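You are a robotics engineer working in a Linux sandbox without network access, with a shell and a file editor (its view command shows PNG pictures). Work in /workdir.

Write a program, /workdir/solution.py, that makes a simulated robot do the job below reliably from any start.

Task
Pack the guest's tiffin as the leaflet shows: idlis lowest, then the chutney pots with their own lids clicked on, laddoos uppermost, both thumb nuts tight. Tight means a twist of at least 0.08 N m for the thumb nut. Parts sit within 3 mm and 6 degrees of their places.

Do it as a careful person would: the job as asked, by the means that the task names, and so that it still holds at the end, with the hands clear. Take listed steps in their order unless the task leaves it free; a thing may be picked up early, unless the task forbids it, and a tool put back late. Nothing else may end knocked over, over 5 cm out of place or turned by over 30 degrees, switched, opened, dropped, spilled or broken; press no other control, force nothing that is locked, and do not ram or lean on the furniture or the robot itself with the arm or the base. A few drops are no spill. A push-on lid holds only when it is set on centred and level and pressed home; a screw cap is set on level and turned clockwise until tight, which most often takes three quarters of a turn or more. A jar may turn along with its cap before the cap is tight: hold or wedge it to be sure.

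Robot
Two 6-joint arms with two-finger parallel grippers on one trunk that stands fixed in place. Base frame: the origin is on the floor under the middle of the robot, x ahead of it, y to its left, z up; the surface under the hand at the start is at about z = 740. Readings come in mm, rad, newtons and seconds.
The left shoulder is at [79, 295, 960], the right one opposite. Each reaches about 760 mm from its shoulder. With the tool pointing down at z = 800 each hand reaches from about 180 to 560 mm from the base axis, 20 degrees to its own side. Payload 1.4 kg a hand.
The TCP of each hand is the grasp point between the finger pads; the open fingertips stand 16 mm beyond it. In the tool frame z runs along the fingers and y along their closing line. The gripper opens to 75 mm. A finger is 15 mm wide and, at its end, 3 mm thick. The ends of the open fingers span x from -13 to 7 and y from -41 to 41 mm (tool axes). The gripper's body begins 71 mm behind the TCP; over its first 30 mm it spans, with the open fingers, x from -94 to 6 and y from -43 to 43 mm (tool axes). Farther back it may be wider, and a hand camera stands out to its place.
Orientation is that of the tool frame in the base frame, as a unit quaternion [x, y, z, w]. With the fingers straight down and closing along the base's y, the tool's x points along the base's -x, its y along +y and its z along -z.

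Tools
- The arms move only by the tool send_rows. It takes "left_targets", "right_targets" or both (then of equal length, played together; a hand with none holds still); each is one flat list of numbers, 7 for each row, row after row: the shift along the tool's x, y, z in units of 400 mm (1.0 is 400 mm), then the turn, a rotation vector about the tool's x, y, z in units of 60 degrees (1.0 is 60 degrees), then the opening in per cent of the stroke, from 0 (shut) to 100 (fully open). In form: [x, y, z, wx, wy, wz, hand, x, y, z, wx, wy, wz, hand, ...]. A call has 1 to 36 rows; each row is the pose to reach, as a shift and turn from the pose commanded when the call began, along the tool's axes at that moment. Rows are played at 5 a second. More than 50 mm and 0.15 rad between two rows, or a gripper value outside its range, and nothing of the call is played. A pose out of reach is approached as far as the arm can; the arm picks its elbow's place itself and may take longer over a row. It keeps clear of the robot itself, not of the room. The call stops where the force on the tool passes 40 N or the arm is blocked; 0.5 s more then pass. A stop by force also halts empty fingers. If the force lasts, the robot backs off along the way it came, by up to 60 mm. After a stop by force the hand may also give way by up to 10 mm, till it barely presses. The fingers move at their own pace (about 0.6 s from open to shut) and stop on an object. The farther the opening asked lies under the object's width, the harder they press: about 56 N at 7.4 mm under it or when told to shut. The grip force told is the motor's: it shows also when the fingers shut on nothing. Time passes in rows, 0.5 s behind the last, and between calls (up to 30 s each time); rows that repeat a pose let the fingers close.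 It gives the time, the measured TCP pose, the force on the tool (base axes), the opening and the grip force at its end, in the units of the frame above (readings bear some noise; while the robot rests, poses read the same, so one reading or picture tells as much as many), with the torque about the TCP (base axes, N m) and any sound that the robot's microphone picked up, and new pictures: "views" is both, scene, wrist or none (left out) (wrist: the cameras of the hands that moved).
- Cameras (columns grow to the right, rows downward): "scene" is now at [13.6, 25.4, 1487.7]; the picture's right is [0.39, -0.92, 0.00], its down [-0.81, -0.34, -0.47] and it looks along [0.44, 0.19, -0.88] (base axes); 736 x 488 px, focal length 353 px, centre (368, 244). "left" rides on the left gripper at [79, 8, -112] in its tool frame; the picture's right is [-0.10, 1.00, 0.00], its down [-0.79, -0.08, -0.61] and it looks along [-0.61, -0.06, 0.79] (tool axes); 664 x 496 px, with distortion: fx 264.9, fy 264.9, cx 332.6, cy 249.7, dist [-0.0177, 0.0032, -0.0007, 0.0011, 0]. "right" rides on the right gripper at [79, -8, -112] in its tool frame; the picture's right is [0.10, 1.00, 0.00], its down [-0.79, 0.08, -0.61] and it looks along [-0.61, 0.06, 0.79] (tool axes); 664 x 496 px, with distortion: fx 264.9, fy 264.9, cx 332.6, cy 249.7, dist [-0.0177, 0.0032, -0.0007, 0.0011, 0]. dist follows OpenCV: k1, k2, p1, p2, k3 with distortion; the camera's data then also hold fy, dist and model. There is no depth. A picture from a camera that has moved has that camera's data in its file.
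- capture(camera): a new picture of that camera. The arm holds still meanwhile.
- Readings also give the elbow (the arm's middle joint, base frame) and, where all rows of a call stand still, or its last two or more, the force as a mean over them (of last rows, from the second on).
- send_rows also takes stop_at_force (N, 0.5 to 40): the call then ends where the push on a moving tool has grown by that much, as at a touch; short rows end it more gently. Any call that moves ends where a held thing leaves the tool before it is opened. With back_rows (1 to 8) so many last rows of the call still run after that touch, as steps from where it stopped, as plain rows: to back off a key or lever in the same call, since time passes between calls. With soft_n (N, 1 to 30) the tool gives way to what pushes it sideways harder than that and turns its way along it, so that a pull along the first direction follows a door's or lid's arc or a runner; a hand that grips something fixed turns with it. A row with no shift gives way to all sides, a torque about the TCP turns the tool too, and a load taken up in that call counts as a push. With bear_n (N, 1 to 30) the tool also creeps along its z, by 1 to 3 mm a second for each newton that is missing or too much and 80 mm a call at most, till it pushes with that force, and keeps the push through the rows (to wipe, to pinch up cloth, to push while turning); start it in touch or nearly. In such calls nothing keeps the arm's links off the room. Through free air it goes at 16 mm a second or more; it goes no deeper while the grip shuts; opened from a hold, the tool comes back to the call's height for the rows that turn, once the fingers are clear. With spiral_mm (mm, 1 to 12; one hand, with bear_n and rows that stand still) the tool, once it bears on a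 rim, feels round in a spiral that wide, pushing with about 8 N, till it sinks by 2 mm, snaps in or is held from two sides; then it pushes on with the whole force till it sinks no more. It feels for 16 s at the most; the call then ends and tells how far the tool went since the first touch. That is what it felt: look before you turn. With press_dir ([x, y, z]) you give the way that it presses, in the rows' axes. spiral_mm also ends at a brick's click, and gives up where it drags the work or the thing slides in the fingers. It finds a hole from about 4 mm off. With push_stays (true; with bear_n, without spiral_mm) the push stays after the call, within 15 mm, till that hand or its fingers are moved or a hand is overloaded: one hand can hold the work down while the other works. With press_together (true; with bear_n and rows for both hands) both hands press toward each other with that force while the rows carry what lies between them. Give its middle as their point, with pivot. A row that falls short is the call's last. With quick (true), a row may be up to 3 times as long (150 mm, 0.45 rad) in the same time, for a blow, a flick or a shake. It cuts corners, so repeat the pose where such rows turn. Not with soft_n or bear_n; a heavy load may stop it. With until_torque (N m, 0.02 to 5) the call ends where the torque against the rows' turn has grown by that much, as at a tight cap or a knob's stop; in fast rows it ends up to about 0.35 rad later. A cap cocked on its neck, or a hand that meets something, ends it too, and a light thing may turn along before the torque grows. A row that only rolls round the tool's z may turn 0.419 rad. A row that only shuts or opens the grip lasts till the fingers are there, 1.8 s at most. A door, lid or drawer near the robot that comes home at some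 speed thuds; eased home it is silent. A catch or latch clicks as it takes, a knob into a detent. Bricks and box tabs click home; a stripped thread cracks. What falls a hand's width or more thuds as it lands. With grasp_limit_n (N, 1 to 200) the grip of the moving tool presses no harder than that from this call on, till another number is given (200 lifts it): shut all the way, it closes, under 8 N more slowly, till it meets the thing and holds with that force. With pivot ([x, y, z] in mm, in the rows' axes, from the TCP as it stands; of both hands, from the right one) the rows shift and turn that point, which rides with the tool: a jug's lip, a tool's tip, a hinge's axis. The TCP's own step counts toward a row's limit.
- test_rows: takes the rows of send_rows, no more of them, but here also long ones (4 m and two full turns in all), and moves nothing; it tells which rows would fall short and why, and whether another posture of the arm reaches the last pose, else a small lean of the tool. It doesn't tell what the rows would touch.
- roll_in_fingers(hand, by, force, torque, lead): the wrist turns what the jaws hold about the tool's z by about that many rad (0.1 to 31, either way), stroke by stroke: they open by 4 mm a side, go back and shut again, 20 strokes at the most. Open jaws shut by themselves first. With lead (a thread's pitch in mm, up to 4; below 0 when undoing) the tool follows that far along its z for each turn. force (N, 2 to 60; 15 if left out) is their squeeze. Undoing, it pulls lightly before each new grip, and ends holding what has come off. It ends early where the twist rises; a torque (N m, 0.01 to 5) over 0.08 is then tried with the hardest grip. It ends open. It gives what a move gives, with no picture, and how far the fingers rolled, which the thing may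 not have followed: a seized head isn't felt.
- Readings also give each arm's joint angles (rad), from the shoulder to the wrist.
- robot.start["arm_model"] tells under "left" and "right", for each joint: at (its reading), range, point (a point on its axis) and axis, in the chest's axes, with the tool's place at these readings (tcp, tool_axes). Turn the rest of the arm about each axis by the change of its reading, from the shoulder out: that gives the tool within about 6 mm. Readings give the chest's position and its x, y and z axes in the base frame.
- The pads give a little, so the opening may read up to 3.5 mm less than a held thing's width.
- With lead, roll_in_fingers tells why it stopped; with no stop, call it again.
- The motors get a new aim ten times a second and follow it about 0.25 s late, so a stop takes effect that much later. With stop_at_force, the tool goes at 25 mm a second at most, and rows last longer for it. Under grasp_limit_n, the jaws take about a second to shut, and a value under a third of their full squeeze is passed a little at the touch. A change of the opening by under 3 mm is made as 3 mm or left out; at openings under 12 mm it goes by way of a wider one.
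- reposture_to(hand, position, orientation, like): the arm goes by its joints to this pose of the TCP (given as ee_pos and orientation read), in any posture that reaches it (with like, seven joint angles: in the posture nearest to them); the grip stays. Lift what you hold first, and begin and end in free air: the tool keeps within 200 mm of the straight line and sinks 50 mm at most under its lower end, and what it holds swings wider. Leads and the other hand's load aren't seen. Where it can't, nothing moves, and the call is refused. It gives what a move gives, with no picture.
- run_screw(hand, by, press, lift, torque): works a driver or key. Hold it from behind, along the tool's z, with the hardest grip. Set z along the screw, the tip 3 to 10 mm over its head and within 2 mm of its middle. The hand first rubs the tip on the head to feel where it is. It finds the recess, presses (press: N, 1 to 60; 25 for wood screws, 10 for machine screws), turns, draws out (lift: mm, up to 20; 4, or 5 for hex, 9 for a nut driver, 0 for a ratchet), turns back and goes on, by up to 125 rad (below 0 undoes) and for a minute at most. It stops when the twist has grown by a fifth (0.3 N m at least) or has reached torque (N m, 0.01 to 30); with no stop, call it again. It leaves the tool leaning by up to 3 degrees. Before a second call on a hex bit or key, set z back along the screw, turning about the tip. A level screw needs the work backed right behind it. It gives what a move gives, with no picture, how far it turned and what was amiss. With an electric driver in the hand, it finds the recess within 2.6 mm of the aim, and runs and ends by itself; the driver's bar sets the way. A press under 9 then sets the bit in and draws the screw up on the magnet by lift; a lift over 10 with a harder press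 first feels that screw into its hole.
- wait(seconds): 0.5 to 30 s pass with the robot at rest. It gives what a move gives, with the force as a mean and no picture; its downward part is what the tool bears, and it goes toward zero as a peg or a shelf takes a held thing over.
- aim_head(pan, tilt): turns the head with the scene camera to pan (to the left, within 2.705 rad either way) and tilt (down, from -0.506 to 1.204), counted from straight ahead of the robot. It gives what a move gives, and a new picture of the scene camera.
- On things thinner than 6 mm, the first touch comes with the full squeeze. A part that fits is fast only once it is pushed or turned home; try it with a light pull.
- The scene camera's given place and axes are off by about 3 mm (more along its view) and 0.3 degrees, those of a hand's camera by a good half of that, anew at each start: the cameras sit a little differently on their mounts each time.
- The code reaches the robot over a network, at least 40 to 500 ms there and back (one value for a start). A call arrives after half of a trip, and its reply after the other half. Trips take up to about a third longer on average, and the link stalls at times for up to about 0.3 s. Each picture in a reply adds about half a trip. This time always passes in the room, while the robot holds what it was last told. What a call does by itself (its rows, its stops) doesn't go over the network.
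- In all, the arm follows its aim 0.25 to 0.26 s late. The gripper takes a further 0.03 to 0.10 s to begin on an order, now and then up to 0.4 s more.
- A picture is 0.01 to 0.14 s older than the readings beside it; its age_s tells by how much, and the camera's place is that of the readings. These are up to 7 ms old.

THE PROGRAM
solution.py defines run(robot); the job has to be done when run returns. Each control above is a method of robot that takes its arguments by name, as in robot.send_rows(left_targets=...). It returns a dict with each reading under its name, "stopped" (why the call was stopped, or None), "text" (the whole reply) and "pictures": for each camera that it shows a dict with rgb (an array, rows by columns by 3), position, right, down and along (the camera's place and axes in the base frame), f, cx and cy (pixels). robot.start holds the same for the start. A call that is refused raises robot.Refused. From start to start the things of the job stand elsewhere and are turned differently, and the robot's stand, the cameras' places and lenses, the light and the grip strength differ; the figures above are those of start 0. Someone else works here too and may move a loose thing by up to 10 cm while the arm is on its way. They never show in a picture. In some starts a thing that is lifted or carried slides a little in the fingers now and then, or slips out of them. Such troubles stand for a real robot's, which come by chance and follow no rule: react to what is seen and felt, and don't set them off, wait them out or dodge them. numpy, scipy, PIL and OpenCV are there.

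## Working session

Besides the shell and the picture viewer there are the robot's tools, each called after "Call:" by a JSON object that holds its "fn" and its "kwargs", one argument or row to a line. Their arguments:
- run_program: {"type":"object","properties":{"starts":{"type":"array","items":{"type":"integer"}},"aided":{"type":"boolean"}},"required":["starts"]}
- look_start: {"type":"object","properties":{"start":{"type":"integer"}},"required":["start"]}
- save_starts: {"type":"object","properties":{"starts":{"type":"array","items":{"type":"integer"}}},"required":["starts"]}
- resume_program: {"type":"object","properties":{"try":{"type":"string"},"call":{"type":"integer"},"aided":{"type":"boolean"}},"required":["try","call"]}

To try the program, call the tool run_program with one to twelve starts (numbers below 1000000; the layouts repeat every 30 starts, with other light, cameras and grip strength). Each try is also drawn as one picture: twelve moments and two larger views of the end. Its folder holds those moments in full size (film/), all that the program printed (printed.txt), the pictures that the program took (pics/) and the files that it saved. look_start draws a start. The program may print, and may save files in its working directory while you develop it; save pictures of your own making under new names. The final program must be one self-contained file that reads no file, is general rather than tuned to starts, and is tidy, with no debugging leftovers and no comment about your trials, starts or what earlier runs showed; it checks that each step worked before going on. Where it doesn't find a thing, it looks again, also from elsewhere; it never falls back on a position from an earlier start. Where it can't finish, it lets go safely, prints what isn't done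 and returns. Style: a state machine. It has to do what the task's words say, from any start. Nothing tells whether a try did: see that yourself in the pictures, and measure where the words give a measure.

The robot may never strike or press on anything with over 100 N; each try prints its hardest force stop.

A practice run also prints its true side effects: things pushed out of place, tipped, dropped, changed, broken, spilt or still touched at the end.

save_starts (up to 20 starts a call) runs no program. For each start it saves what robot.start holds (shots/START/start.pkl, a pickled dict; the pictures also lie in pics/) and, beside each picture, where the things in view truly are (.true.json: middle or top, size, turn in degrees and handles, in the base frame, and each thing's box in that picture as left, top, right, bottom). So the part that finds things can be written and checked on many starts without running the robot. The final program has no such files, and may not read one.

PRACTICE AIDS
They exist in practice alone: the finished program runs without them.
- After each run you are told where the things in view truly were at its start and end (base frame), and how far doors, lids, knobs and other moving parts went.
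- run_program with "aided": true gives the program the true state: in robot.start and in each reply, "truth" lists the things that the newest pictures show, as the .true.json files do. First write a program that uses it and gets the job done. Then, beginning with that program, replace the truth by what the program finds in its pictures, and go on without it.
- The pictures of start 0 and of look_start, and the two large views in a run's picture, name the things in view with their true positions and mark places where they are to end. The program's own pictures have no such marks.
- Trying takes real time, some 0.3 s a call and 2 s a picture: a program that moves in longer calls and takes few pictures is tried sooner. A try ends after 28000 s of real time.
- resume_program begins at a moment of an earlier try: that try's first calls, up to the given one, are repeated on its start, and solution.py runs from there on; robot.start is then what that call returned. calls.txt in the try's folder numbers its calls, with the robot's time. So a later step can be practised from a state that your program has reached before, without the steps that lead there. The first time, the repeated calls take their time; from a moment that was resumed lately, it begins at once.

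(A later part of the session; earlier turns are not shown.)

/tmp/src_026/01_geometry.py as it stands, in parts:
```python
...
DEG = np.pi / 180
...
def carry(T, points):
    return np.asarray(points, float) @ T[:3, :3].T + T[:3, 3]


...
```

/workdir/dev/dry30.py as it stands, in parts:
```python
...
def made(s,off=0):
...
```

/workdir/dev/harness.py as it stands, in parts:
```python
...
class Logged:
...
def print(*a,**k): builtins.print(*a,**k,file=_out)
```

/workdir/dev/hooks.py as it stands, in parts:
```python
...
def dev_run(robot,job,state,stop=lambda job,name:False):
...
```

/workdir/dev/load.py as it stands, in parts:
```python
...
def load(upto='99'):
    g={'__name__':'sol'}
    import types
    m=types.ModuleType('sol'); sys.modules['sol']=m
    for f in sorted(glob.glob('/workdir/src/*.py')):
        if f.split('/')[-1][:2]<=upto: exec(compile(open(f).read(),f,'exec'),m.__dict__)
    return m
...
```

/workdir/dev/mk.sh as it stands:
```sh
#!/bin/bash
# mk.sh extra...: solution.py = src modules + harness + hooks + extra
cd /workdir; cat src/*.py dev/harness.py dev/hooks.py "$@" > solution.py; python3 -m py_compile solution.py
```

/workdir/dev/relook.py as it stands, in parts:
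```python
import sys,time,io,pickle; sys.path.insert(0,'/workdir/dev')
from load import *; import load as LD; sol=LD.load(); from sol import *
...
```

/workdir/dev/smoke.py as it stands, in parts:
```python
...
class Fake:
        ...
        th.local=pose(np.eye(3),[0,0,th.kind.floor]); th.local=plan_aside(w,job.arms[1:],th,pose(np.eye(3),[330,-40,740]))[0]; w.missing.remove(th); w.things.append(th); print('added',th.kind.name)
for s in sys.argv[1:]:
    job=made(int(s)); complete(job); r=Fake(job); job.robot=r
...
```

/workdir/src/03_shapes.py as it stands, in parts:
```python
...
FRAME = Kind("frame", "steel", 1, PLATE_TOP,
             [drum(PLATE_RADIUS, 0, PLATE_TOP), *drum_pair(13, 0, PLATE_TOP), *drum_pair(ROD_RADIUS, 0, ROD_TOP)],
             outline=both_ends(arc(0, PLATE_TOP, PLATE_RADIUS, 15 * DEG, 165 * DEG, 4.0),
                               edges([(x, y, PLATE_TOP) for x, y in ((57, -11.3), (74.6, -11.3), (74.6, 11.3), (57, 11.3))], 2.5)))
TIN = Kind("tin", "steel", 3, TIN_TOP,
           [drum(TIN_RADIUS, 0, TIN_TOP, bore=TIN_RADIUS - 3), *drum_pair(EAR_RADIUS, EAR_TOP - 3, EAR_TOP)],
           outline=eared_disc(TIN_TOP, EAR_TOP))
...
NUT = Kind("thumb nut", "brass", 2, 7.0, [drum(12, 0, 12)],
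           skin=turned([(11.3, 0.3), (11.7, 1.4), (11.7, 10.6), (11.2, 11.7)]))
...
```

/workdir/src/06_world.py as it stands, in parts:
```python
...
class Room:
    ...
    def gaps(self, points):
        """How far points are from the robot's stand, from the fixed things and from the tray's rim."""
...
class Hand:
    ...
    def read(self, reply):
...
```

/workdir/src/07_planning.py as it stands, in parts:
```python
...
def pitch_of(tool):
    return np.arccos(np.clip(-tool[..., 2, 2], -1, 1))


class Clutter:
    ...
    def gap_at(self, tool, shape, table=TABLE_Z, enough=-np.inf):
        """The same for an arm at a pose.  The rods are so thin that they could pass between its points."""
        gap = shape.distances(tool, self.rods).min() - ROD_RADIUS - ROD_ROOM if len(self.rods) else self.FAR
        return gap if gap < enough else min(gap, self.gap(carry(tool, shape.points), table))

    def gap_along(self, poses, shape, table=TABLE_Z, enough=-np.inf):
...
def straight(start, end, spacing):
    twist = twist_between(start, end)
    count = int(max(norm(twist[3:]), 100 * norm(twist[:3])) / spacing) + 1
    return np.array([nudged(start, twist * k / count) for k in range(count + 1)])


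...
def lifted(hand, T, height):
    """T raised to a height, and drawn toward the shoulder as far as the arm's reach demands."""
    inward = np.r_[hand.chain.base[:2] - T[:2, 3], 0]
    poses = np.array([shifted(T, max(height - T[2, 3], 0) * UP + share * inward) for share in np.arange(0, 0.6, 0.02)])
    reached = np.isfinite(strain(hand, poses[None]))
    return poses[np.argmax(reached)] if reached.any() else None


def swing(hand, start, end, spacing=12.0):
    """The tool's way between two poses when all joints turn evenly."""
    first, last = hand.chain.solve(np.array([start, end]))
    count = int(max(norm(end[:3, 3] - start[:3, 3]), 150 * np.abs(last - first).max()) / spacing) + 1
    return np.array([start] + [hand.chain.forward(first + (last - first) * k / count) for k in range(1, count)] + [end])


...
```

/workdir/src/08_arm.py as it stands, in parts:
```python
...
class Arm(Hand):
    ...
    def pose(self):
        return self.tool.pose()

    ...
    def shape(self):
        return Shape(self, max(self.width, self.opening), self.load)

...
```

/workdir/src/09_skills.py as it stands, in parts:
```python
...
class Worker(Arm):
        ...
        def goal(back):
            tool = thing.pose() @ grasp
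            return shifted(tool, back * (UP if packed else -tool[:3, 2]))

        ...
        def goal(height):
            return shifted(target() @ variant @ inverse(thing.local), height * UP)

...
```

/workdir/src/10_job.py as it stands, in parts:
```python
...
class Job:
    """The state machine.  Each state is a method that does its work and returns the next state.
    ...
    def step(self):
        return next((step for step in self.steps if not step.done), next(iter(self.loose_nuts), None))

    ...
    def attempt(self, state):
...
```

```bash
cd /workdir/dev && export OMP_NUM_THREADS=1 && cat > /tmp/t3.py <<'E'
import sys; sys.path.insert(0,'/workdir/dev')
src=open('/workdir/dev/smoke.py').read()
exec(src[:src.index('for s in sys.argv')])
job=made(5); r=Fake(job); job.robot=r
for a in job.arms: a.robot=r
job.steps[:]=[s for s in job.steps if s.kind in (FRAME,TIN)]
_pr=sol.plan_route
def pr(hand,clutter,start,goal,shape):
    legs=_pr(hand,clutter,start,goal,shape)
    if legs is None:
        print('no route',start[:3,3],pitch_of(start)/DEG,goal[:3,3],pitch_of(goal)/DEG,'load',hand.load and hand.load.kind.name,'gaps',[clutter.gap_at(T,shape) for T in (start,goal)],[clutter.room.gaps(carry(T,shape.points)).min() for T in (start,goal)])
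        for h in (0, 830, 870, 910, 935, 955, 985, 1020, 1060):
            stops=[start,lifted(hand,start,h),lifted(hand,goal,h),goal]
            if any(s is None for s in stops): print(h,'none',[s is None for s in stops]); continue
            legs=[straight(*stops[:2], 12.0), swing(hand, *stops[1:3]), straight(*stops[2:], 12.0)]
            print(h,[s[:3,3].round() for s in stops[1:3]],[round(clutter.gap_along(l,shape),1) for l in legs])
        sys.exit()
    return legs
sol.plan_route=pr
state=job.choose
while state and job.step and job.step.kind is not NUT:
    r.state=state.__name__; print(r.state,job.move and job.move.thing.pose()[:3,3].round()); state=job.attempt(state)
E
python3 /tmp/t3.py | tail -22
```

```text
put_in [483.  67. 783.]
check [367.  24. 740.]
choose [367.  24. 740.]
fetch [253. 259. 740.]
put_in [253. 259. 758.]
check [367.  25. 745.]
choose [367.  24. 745.]
fetch [504. 273. 740.]
put_in [509. 272. 762.]
check [367.  25. 785.]
choose [367.  24. 785.]
fetch [381. 566. 740.]
no route [329.07   1.87 886.44] 0.0006230167122824384 [408.53 510.63 814.93] 50.99999999999999 load None gaps [np.float64(17.91112227195157), np.float64(4.171875)] [np.float64(78.4864932159031), np.float64(4.171875)]
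0 [array([329.,   2., 886.]), array([409., 511., 815.])] [np.float64(17.9), np.float64(-14.0), np.float64(4.2)]
830 [array([329.,   2., 886.]), array([409., 511., 830.])] [np.float64(17.9), np.float64(-13.7), np.float64(4.2)]
870 [array([329.,   2., 886.]), array([409., 511., 870.])] [np.float64(17.9), np.float64(-10.4), np.float64(-8.1)]
910 [array([329.,   2., 910.]), array([409., 511., 910.])] [np.float64(17.9), np.float64(-30.8), np.float64(-30.8)]
935 [array([329.,   2., 935.]), array([409., 511., 935.])] [np.float64(17.9), np.float64(-44.0), np.float64(-44.0)]
955 [array([329.,   2., 955.]), array([409., 511., 955.])] [np.float64(17.9), np.float64(-49.3), np.float64(-49.3)]
985 [array([329.,   2., 985.]), array([409., 511., 985.])] [np.float64(17.9), np.float64(-58.4), np.float64(-58.4)]
1020 [array([ 259.,   79., 1020.]), array([ 409.,  511., 1020.])] [np.float64(17.9), np.float64(-67.0), np.float64(-67.0)]
1060 none [False, True, False, False]
```

View /workdir/shots/5/pics/000_scene.png

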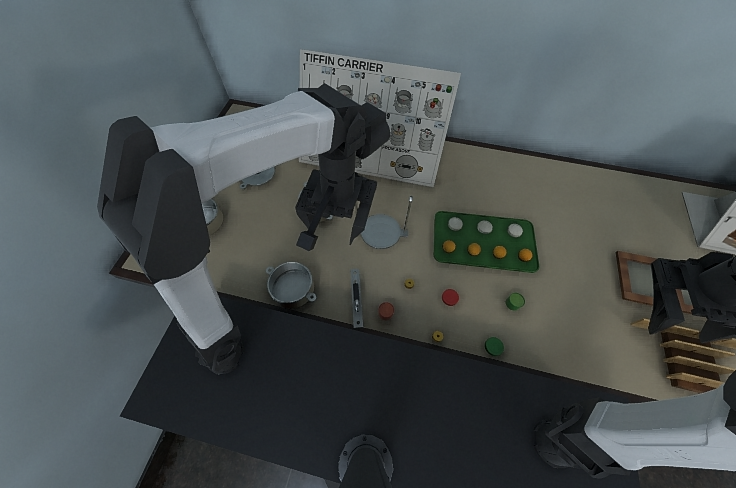

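```bash
cd /workdir && cat > dev/x8.py <<'E'
def run(robot):
    robot=Logged(robot); job=Job(robot); count=[0]
    def stop(job,name):
        count[0]+=name=='recover'
        return count[0]>1 or name in ('fetch','drag')
    dev_run(robot,job,job.survey,stop)
E
dev/mk.sh dev/x8.py; cat dev/mapcmp.py
```

```text
import sys; sys.path.insert(0,'/workdir/dev')
from relook import *
np.set_printoptions(precision=1,suppress=True,linewidth=170)
R=Run(sys.argv[1])
for n in map(int,sys.argv[2:]):
    w,cam,p,r=R.get(n); f=w.follow(p,cam); print('#',n,'cam',cam.pose()[:3,3],'doubt',cam.doubt()/[DEG,DEG,DEG,1,1,1]*[10,10,10,1,1,1])
    for th in w.things:
        T=[t for t in r['truth'] if NAMES.get(t['name']) is th.kind]
        c=carry(th.pose(),[0,0,th.kind.height/2])
        if not T: continue
        t=min(T,key=lambda t:norm(c-t['centre']))
        if norm(c-t['centre'])>30: continue
        s=f.get(th); extra=''
        if s: own=carry(cam.pose()@s.placed,[0,0,th.kind.height/2]); extra='own-est %s sup %.2f seen %.2f'%(own-c,s.support,s.seen)
        print('  %-10s'%th.kind.name,c.round(),'est-truth',c-t['centre'],'yaw %.1f'%(wrap(yaw_of(th.pose())-t['yaw']*DEG,np.pi)/DEG) if th.kind.skin is None else '',extra)
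```

Call:
{"fn": "run_program", "kwargs": {
  "starts": [2,4,5,6,8,9,11,12,13],
  "aided": true
}}

```text
start 2: the program ran to its end; ended at 75 s after 25 calls; force stops 0; side effects: none; picture: runs/027_start2/film.png
truly, at the start (base frame, mm): tiffin frame middle [467.0, 232.0, 823.0], turned 118.0 degrees; tiffin tin middle [248.0, 378.0, 763.0], turned 107.0 degrees; tiffin tin middle [271.0, 571.0, 763.0], turned 0.0 degrees; tiffin tin middle [395.0, 415.0, 763.0], turned -90.0 degrees; tiffin lid middle [543.0, 606.0, 752.0], turned -101.0 degrees; tiffin handle middle [254.0, 119.0, 761.0], turned 1.0 degrees; small idli middle [462.0, 25.0, 754.0], turned -90.0 degrees; small idli middle [462.0, -55.0, 754.0], turned -90.0 degrees; small idli middle [462.0, -135.0, 754.0], turned -90.0 degrees; laddoo middle [386.0, 43.0, 759.0], turned -90.0 degrees; laddoo middle [386.0, -22.0, 759.0], turned -90.0 degrees; laddoo middle [386.0, -87.0, 759.0], turned -90.0 degrees; laddoo middle [386.0, -152.0, 759.0], turned -90.0 degrees; green chutney pot middle [243.0, 181.0, 754.0], turned -143.0 degrees; red chutney pot middle [214.0, -203.0, 754.0], turned 78.0 degrees; thumb nut middle [212.0, 23.0, 746.0], turned -98.0 degrees
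truly, at the end (base frame, mm): tiffin frame middle [467.0, 232.0, 823.0], turned 118.0 degrees; tiffin tin middle [248.0, 378.0, 763.0], turned 107.0 degrees; tiffin tin middle [395.0, 415.0, 763.0], turned -90.0 degrees; tiffin handle middle [254.0, 119.0, 761.0], turned 1.0 degrees; small idli middle [462.0, 25.0, 754.0], turned -90.0 degrees; small idli middle [462.0, -55.0, 754.0], turned -90.0 degrees; small idli middle [462.0, -135.0, 754.0], turned -90.0 degrees; laddoo middle [386.0, 43.0, 759.0], turned -90.0 degrees; laddoo middle [386.0, -22.0, 759.0], turned -90.0 degrees; laddoo middle [386.0, -87.0, 759.0], turned -90.0 degrees; laddoo middle [386.0, -152.0, 759.0], turned -90.0 degrees; green chutney pot middle [243.0, 181.0, 754.0], turned -143.0 degrees; red chutney pot middle [214.0, -203.0, 754.0], turned 78.0 degrees; thumb nut middle [212.0, 23.0, 746.0], turned -98.0 degrees; thumb nut middle [571.0, -52.0, 746.0], turned 172.0 degrees; green pot lid middle [278.0, -6.0, 745.0], turned -66.0 degrees

start 4: the program ran to its end; ended at 80 s after 25 calls; force stops 0; side effects: none; picture: runs/027_start4/film.png
truly, at the start (base frame, mm): tiffin frame middle [458.0, 129.0, 823.0], turned 93.0 degrees; tiffin tin middle [311.0, 310.0, 763.0], turned -86.0 degrees; tiffin tin middle [327.0, 516.0, 763.0], turned 71.0 degrees; tiffin tin middle [531.0, 315.0, 763.0], turned -94.0 degrees; tiffin lid middle [620.0, 476.0, 752.0], turned -179.0 degrees; tiffin handle middle [305.0, 140.0, 761.0], turned -90.0 degrees; small idli middle [567.0, -67.0, 754.0], turned -91.0 degrees; small idli middle [565.0, -147.0, 754.0], turned -91.0 degrees; small idli middle [563.0, -227.0, 754.0], turned -91.0 degrees; laddoo middle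 [492.0, -47.0, 759.0], turned -91.0 degrees; laddoo middle [490.0, -112.0, 759.0], turned -91.0 degrees; laddoo middle [488.0, -177.0, 759.0], turned -91.0 degrees; laddoo middle [487.0, -242.0, 759.0], turned -91.0 degrees; green chutney pot middle [382.0, -228.0, 754.0], turned -130.0 degrees; red chutney pot middle [302.0, -12.0, 754.0], turned 98.0 degrees; thumb nut middle [363.0, 135.0, 746.0], turned -112.0 degrees
truly, at the end (base frame, mm): tiffin frame middle [458.0, 129.0, 823.0], turned 93.0 degrees; tiffin tin middle [311.0, 310.0, 763.0], turned -86.0 degrees; tiffin tin middle [327.0, 516.0, 763.0], turned 71.0 degrees; tiffin tin middle [531.0, 315.0, 763.0], turned -94.0 degrees; tiffin handle middle [305.0, 140.0, 761.0], turned -90.0 degrees; small idli middle [567.0, -67.0, 754.0], turned -91.0 degrees; small idli middle [565.0, -147.0, 754.0], turned -91.0 degrees; small idli middle [563.0, -227.0, 754.0], turned -91.0 degrees; laddoo middle [492.0, -47.0, 759.0], turned -91.0 degrees; laddoo middle [490.0, -112.0, 759.0], turned -91.0 degrees; laddoo middle [488.0, -177.0, 759.0], turned -91.0 degrees; laddoo middle [487.0, -242.0, 759.0], turned -91.0 degrees; green chutney pot middle [382.0, -228.0, 754.0], turned -130.0 degrees; red chutney pot middle [302.0, -12.0, 754.0], turned 98.0 degrees; thumb nut middle [363.0, 135.0, 746.0], turned -112.0 degrees; thumb nut middle [354.0, 46.0, 746.0], turned -74.0 degrees

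start 5: the program ran to its end; ended at 73 s after 25 calls; force stops 0; side effects: none; picture: runs/027_start5/film.png
truly, at the start (base frame, mm): tiffin frame middle [468.0, 86.0, 823.0], turned 98.0 degrees; tiffin tin middle [253.0, 259.0, 763.0], turned -109.0 degrees; tiffin tin middle [381.0, 566.0, 763.0], turned -148.0 degrees; tiffin tin middle [504.0, 273.0, 763.0], turned -134.0 degrees; tiffin lid middle [580.0, 494.0, 752.0], turned -16.0 degrees; tiffin handle middle [269.0, 102.0, 761.0], turned 18.0 degrees; small idli middle [532.0, -109.0, 754.0], turned -83.0 degrees; small idli middle [542.0, -188.0, 754.0], turned -83.0 degrees; small idli middle [551.0, -268.0, 754.0], turned -83.0 degrees; laddoo middle [455.0, -99.0, 759.0], turned -83.0 degrees; laddoo middle [462.0, -164.0, 759.0], turned -83.0 degrees; laddoo middle [470.0, -229.0, 759.0], turned -83.0 degrees; laddoo middle [477.0, -293.0, 759.0], turned -83.0 degrees; green chutney pot middle [344.0, -271.0, 754.0], turned -98.0 degrees; red chutney pot middle [247.0, 24.0, 754.0], turned 83.0 degrees; thumb nut middle [220.0, -104.0, 746.0], turned -109.0 degrees
truly, at the end (base frame, mm): tiffin frame middle [468.0, 86.0, 823.0], turned 98.0 degrees; tiffin tin middle [253.0, 259.0, 763.0], turned -109.0 degrees; tiffin tin middle [504.0, 273.0, 763.0], turned -134.0 degrees; tiffin handle middle [269.0, 102.0, 761.0], turned 18.0 degrees; small idli middle [532.0, -109.0, 754.0], turned -83.0 degrees; small idli middle [542.0, -188.0, 754.0], turned -83.0 degrees; small idli middle [551.0, -268.0, 754.0], turned -83.0 degrees; laddoo middle [455.0, -99.0, 759.0], turned -83.0 degrees; laddoo middle [462.0, -164.0, 759.0], turned -83.0 degrees; laddoo middle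 [470.0, -229.0, 759.0], turned -83.0 degrees; laddoo middle [477.0, -293.0, 759.0], turned -83.0 degrees; green chutney pot middle [344.0, -271.0, 754.0], turned -98.0 degrees; red chutney pot middle [247.0, 24.0, 754.0], turned 83.0 degrees; thumb nut middle [220.0, -104.0, 746.0], turned -109.0 degrees; thumb nut middle [333.0, -18.0, 746.0], turned -86.0 degrees; green pot lid middle [229.0, -232.0, 745.0], turned 67.0 degrees

start 6: the program ran to its end; ended at 74 s after 25 calls; force stops 0; side effects: none; picture: runs/027_start6/film.png
truly, at the start (base frame, mm): tiffin frame middle [480.0, 104.0, 823.0], turned 93.0 degrees; tiffin tin middle [355.0, 336.0, 763.0], turned -11.0 degrees; tiffin tin middle [363.0, 520.0, 763.0], turned -129.0 degrees; tiffin tin middle [550.0, 285.0, 763.0], turned 96.0 degrees; tiffin lid middle [592.0, 512.0, 752.0], turned 17.0 degrees; tiffin handle middle [329.0, 160.0, 761.0], turned -28.0 degrees; small idli middle [552.0, -44.0, 754.0], turned -90.0 degrees; small idli middle [553.0, -124.0, 754.0], turned -90.0 degrees; small idli middle [554.0, -204.0, 754.0], turned -90.0 degrees; laddoo middle [476.0, -27.0, 759.0], turned -90.0 degrees; laddoo middle [477.0, -92.0, 759.0], turned -90.0 degrees; laddoo middle [477.0, -157.0, 759.0], turned -90.0 degrees; laddoo middle [478.0, -222.0, 759.0], turned -90.0 degrees; green chutney pot middle [585.0, 74.0, 754.0], turned -89.0 degrees; red chutney pot middle [274.0, -198.0, 754.0], turned 20.0 degrees; thumb nut middle [306.0, -138.0, 746.0], turned 72.0 degrees
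truly, at the end (base frame, mm): tiffin frame middle [480.0, 104.0, 823.0], turned 93.0 degrees; tiffin tin middle [355.0, 336.0, 763.0], turned -11.0 degrees; tiffin tin middle [363.0, 520.0, 763.0], turned -129.0 degrees; tiffin tin middle [550.0, 285.0, 763.0], turned 96.0 degrees; tiffin handle middle [329.0, 160.0, 761.0], turned -28.0 degrees; small idli middle [552.0, -44.0, 754.0], turned -90.0 degrees; small idli middle [553.0, -124.0, 754.0], turned -90.0 degrees; small idli middle [554.0, -204.0, 754.0], turned -90.0 degrees; laddoo middle [476.0, -27.0, 759.0], turned -90.0 degrees; laddoo middle [477.0, -92.0, 759.0], turned -90.0 degrees; laddoo middle [477.0, -157.0, 759.0], turned -90.0 degrees; laddoo middle [478.0, -222.0, 759.0], turned -90.0 degrees; green chutney pot middle [585.0, 74.0, 754.0], turned -89.0 degrees; red chutney pot middle [274.0, -198.0, 754.0], turned 20.0 degrees; thumb nut middle [306.0, -138.0, 746.0], turned 72.0 degrees; thumb nut middle [372.0, -148.0, 746.0], turned -153.0 degrees

start 8: the program ran to its end; ended at 82 s after 25 calls; force stops 0; side effects: none; picture: runs/027_start8/film.png
truly, at the start (base frame, mm): tiffin frame middle [478.0, 124.0, 823.0], turned -9.0 degrees; tiffin tin middle [293.0, 287.0, 763.0], turned 97.0 degrees; tiffin tin middle [245.0, 478.0, 763.0], turned -130.0 degrees; tiffin tin middle [467.0, 342.0, 763.0], turned 10.0 degrees; tiffin lid middle [527.0, 542.0, 752.0], turned 16.0 degrees; tiffin handle middle [269.0, 126.0, 761.0], turned -5.0 degrees; small idli middle [512.0, -25.0, 754.0], turned -90.0 degrees; small idli middle [512.0, -105.0, 754.0], turned -90.0 degrees; small idli middle [512.0, -185.0, 754.0], turned -90.0 degrees; laddoo middle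 [436.0, -7.0, 759.0], turned -90.0 degrees; laddoo middle [436.0, -72.0, 759.0], turned -90.0 degrees; laddoo middle [436.0, -137.0, 759.0], turned -90.0 degrees; laddoo middle [436.0, -202.0, 759.0], turned -90.0 degrees; green chutney pot middle [318.0, -294.0, 754.0], turned -101.0 degrees; red chutney pot middle [247.0, -12.0, 754.0], turned -51.0 degrees; thumb nut middle [356.0, 40.0, 746.0], turned -117.0 degrees
truly, at the end (base frame, mm): tiffin frame middle [478.0, 124.0, 823.0], turned -9.0 degrees; tiffin tin middle [293.0, 287.0, 763.0], turned 97.0 degrees; tiffin tin middle [245.0, 478.0, 763.0], turned -130.0 degrees; tiffin tin middle [467.0, 342.0, 763.0], turned 10.0 degrees; tiffin lid middle [527.0, 542.0, 752.0], turned 16.0 degrees; tiffin handle middle [269.0, 126.0, 761.0], turned -5.0 degrees; small idli middle [512.0, -25.0, 754.0], turned -90.0 degrees; small idli middle [512.0, -105.0, 754.0], turned -90.0 degrees; small idli middle [512.0, -185.0, 754.0], turned -90.0 degrees; laddoo middle [436.0, -7.0, 759.0], turned -90.0 degrees; laddoo middle [436.0, -72.0, 759.0], turned -90.0 degrees; laddoo middle [436.0, -137.0, 759.0], turned -90.0 degrees; laddoo middle [436.0, -202.0, 759.0], turned -90.0 degrees; green chutney pot middle [318.0, -294.0, 754.0], turned -101.0 degrees; red chutney pot middle [247.0, -12.0, 754.0], turned -51.0 degrees; thumb nut middle [356.0, 40.0, 746.0], turned -117.0 degrees

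start 9: the program ran to its end; ended at 73 s after 25 calls; force stops 0; side effects: none; picture: runs/027_start9/film.png
truly, at the start (base frame, mm): tiffin frame middle [564.0, 114.0, 823.0], turned 89.0 degrees; tiffin tin middle [401.0, 337.0, 763.0], turned -97.0 degrees; tiffin tin middle [411.0, 505.0, 763.0], turned -162.0 degrees; tiffin tin middle [609.0, 364.0, 763.0], turned 178.0 degrees; tiffin lid middle [647.0, 555.0, 752.0], turned -68.0 degrees; tiffin handle middle [347.0, 131.0, 761.0], turned -94.0 degrees; small idli middle [588.0, -131.0, 754.0], turned -93.0 degrees; small idli middle [583.0, -210.0, 754.0], turned -93.0 degrees; small idli middle [578.0, -290.0, 754.0], turned -93.0 degrees; laddoo middle [513.0, -108.0, 759.0], turned -93.0 degrees; laddoo middle [509.0, -173.0, 759.0], turned -93.0 degrees; laddoo middle [505.0, -238.0, 759.0], turned -93.0 degrees; laddoo middle [502.0, -303.0, 759.0], turned -93.0 degrees; green chutney pot middle [379.0, -3.0, 754.0], turned -36.0 degrees; red chutney pot middle [392.0, -93.0, 754.0], turned 88.0 degrees; thumb nut middle [384.0, -210.0, 746.0], turned 176.0 degrees
truly, at the end (base frame, mm): tiffin frame middle [564.0, 114.0, 823.0], turned 89.0 degrees; tiffin tin middle [401.0, 337.0, 763.0], turned -97.0 degrees; tiffin tin middle [411.0, 505.0, 763.0], turned -162.0 degrees; tiffin tin middle [609.0, 364.0, 763.0], turned 178.0 degrees; tiffin handle middle [347.0, 131.0, 761.0], turned -94.0 degrees; small idli middle [588.0, -131.0, 754.0], turned -93.0 degrees; small idli middle [583.0, -210.0, 754.0], turned -93.0 degrees; small idli middle [578.0, -290.0, 754.0], turned -93.0 degrees; laddoo middle [513.0, -108.0, 759.0], turned -93.0 degrees; laddoo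 middle [509.0, -173.0, 759.0], turned -93.0 degrees; laddoo middle [505.0, -238.0, 759.0], turned -93.0 degrees; laddoo middle [502.0, -303.0, 759.0], turned -93.0 degrees; green chutney pot middle [379.0, -3.0, 754.0], turned -36.0 degrees; red chutney pot middle [392.0, -93.0, 754.0], turned 88.0 degrees; thumb nut middle [384.0, -210.0, 746.0], turned 176.0 degrees; thumb nut middle [644.0, 232.0, 746.0], turned 37.0 degrees

start 11: the program ran to its end; ended at 73 s after 25 calls; force stops 0; side effects: none; picture: runs/027_start11/film.png
truly, at the start (base frame, mm): tiffin frame middle [475.0, 99.0, 823.0], turned -178.0 degrees; tiffin tin middle [342.0, 301.0, 763.0], turned -104.0 degrees; tiffin tin middle [337.0, 517.0, 763.0], turned -126.0 degrees; tiffin tin middle [550.0, 258.0, 763.0], turned -96.0 degrees; tiffin lid middle [537.0, 505.0, 752.0], turned 68.0 degrees; tiffin handle middle [312.0, 127.0, 761.0], turned -62.0 degrees; small idli middle [589.0, -116.0, 754.0], turned -96.0 degrees; small idli middle [581.0, -195.0, 754.0], turned -96.0 degrees; small idli middle [573.0, -275.0, 754.0], turned -96.0 degrees; laddoo middle [515.0, -90.0, 759.0], turned -96.0 degrees; laddoo middle [509.0, -155.0, 759.0], turned -96.0 degrees; laddoo middle [503.0, -220.0, 759.0], turned -96.0 degrees; laddoo middle [496.0, -284.0, 759.0], turned -96.0 degrees; green chutney pot middle [295.0, -83.0, 754.0], turned -70.0 degrees; red chutney pot middle [396.0, -319.0, 754.0], turned -121.0 degrees; thumb nut middle [394.0, -185.0, 746.0], turned -128.0 degrees
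truly, at the end (base frame, mm): tiffin frame middle [475.0, 99.0, 823.0], turned -178.0 degrees; tiffin tin middle [342.0, 301.0, 763.0], turned -104.0 degrees; tiffin tin middle [337.0, 517.0, 763.0], turned -126.0 degrees; tiffin tin middle [550.0, 258.0, 763.0], turned -96.0 degrees; tiffin lid middle [537.0, 505.0, 752.0], turned 68.0 degrees; tiffin handle middle [312.0, 127.0, 761.0], turned -62.0 degrees; small idli middle [589.0, -116.0, 754.0], turned -96.0 degrees; small idli middle [581.0, -195.0, 754.0], turned -96.0 degrees; small idli middle [573.0, -275.0, 754.0], turned -96.0 degrees; laddoo middle [515.0, -90.0, 759.0], turned -96.0 degrees; laddoo middle [509.0, -155.0, 759.0], turned -96.0 degrees; laddoo middle [503.0, -220.0, 759.0], turned -96.0 degrees; laddoo middle [496.0, -284.0, 759.0], turned -96.0 degrees; green chutney pot middle [295.0, -83.0, 754.0], turned -70.0 degrees; red chutney pot middle [396.0, -319.0, 754.0], turned -121.0 degrees; thumb nut middle [394.0, -185.0, 746.0], turned -128.0 degrees

start 12: the program ran to its end; ended at 81 s after 25 calls; force stops 0; side effects: none; picture: runs/027_start12/film.png
truly, at the start (base frame, mm): tiffin frame middle [475.0, 140.0, 823.0], turned -90.0 degrees; tiffin tin middle [344.0, 337.0, 763.0], turned -73.0 degrees; tiffin tin middle [376.0, 529.0, 763.0], turned 49.0 degrees; tiffin tin middle [536.0, 338.0, 763.0], turned -77.0 degrees; tiffin lid middle [620.0, 529.0, 752.0], turned 16.0 degrees; tiffin handle middle [310.0, 159.0, 761.0], turned -100.0 degrees; small idli middle [562.0, -75.0, 754.0], turned -90.0 degrees; small idli middle [562.0, -155.0, 754.0], turned -90.0 degrees; small idli middle [562.0, -235.0, 754.0], turned -90.0 degrees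; laddoo middle [486.0, -57.0, 759.0], turned -90.0 degrees; laddoo middle [486.0, -122.0, 759.0], turned -90.0 degrees; laddoo middle [486.0, -187.0, 759.0], turned -90.0 degrees; laddoo middle [486.0, -252.0, 759.0], turned -90.0 degrees; green chutney pot middle [266.0, -18.0, 754.0], turned 129.0 degrees; red chutney pot middle [431.0, -372.0, 754.0], turned -52.0 degrees; thumb nut middle [370.0, 144.0, 746.0], turned 32.0 degrees
truly, at the end (base frame, mm): tiffin frame middle [475.0, 140.0, 823.0], turned -90.0 degrees; tiffin tin middle [344.0, 337.0, 763.0], turned -73.0 degrees; tiffin tin middle [376.0, 529.0, 763.0], turned 49.0 degrees; tiffin tin middle [536.0, 338.0, 763.0], turned -77.0 degrees; tiffin handle middle [310.0, 159.0, 761.0], turned -100.0 degrees; small idli middle [562.0, -75.0, 754.0], turned -90.0 degrees; small idli middle [562.0, -155.0, 754.0], turned -90.0 degrees; small idli middle [562.0, -235.0, 754.0], turned -90.0 degrees; laddoo middle [486.0, -57.0, 759.0], turned -90.0 degrees; laddoo middle [486.0, -122.0, 759.0], turned -90.0 degrees; laddoo middle [486.0, -187.0, 759.0], turned -90.0 degrees; laddoo middle [486.0, -252.0, 759.0], turned -90.0 degrees; green chutney pot middle [266.0, -18.0, 754.0], turned 129.0 degrees; red chutney pot middle [431.0, -372.0, 754.0], turned -52.0 degrees; thumb nut middle [370.0, 144.0, 746.0], turned 32.0 degrees; thumb nut middle [652.0, -41.0, 746.0], turned 146.0 degrees

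start 13: the program ran to its end; ended at 75 s after 25 calls; force stops 0; side effects: none; picture: runs/027_start13/film.png
truly, at the start (base frame, mm): tiffin frame middle [398.0, 170.0, 823.0], turned -91.0 degrees; tiffin tin middle [290.0, 390.0, 763.0], turned -101.0 degrees; tiffin tin middle [302.0, 612.0, 763.0], turned 130.0 degrees; tiffin tin middle [478.0, 376.0, 763.0], turned -92.0 degrees; tiffin lid middle [576.0, 582.0, 752.0], turned 1.0 degrees; tiffin handle middle [230.0, 191.0, 761.0], turned -103.0 degrees; small idli middle [505.0, -78.0, 754.0], turned -100.0 degrees; small idli middle [490.0, -157.0, 754.0], turned -100.0 degrees; small idli middle [476.0, -235.0, 754.0], turned -100.0 degrees; laddoo middle [433.0, -47.0, 759.0], turned -100.0 degrees; laddoo middle [421.0, -111.0, 759.0], turned -100.0 degrees; laddoo middle [410.0, -175.0, 759.0], turned -100.0 degrees; laddoo middle [399.0, -239.0, 759.0], turned -100.0 degrees; green chutney pot middle [546.0, 236.0, 754.0], turned 66.0 degrees; red chutney pot middle [542.0, 68.0, 754.0], turned -39.0 degrees; thumb nut middle [242.0, -100.0, 746.0], turned 17.0 degrees
truly, at the end (base frame, mm): tiffin frame middle [398.0, 170.0, 823.0], turned -91.0 degrees; tiffin tin middle [290.0, 390.0, 763.0], turned -101.0 degrees; tiffin tin middle [478.0, 376.0, 763.0], turned -92.0 degrees; tiffin handle middle [230.0, 191.0, 761.0], turned -103.0 degrees; small idli middle [505.0, -78.0, 754.0], turned -100.0 degrees; small idli middle [490.0, -157.0, 754.0], turned -100.0 degrees; small idli middle [476.0, -235.0, 754.0], turned -100.0 degrees; laddoo middle [433.0, -47.0, 759.0], turned -100.0 degrees; laddoo middle [421.0, -111.0, 759.0], turned -100.0 degrees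; laddoo middle [410.0, -175.0, 759.0], turned -100.0 degrees; laddoo middle [399.0, -239.0, 759.0], turned -100.0 degrees; green chutney pot middle [546.0, 236.0, 754.0], turned 66.0 degrees; red chutney pot middle [542.0, 68.0, 754.0], turned -39.0 degrees; thumb nut middle [242.0, -100.0, 746.0], turned 17.0 degrees; thumb nut middle [423.0, 38.0, 746.0], turned 24.0 degrees; green pot lid middle [250.0, -214.0, 745.0], turned 21.0 degrees
```

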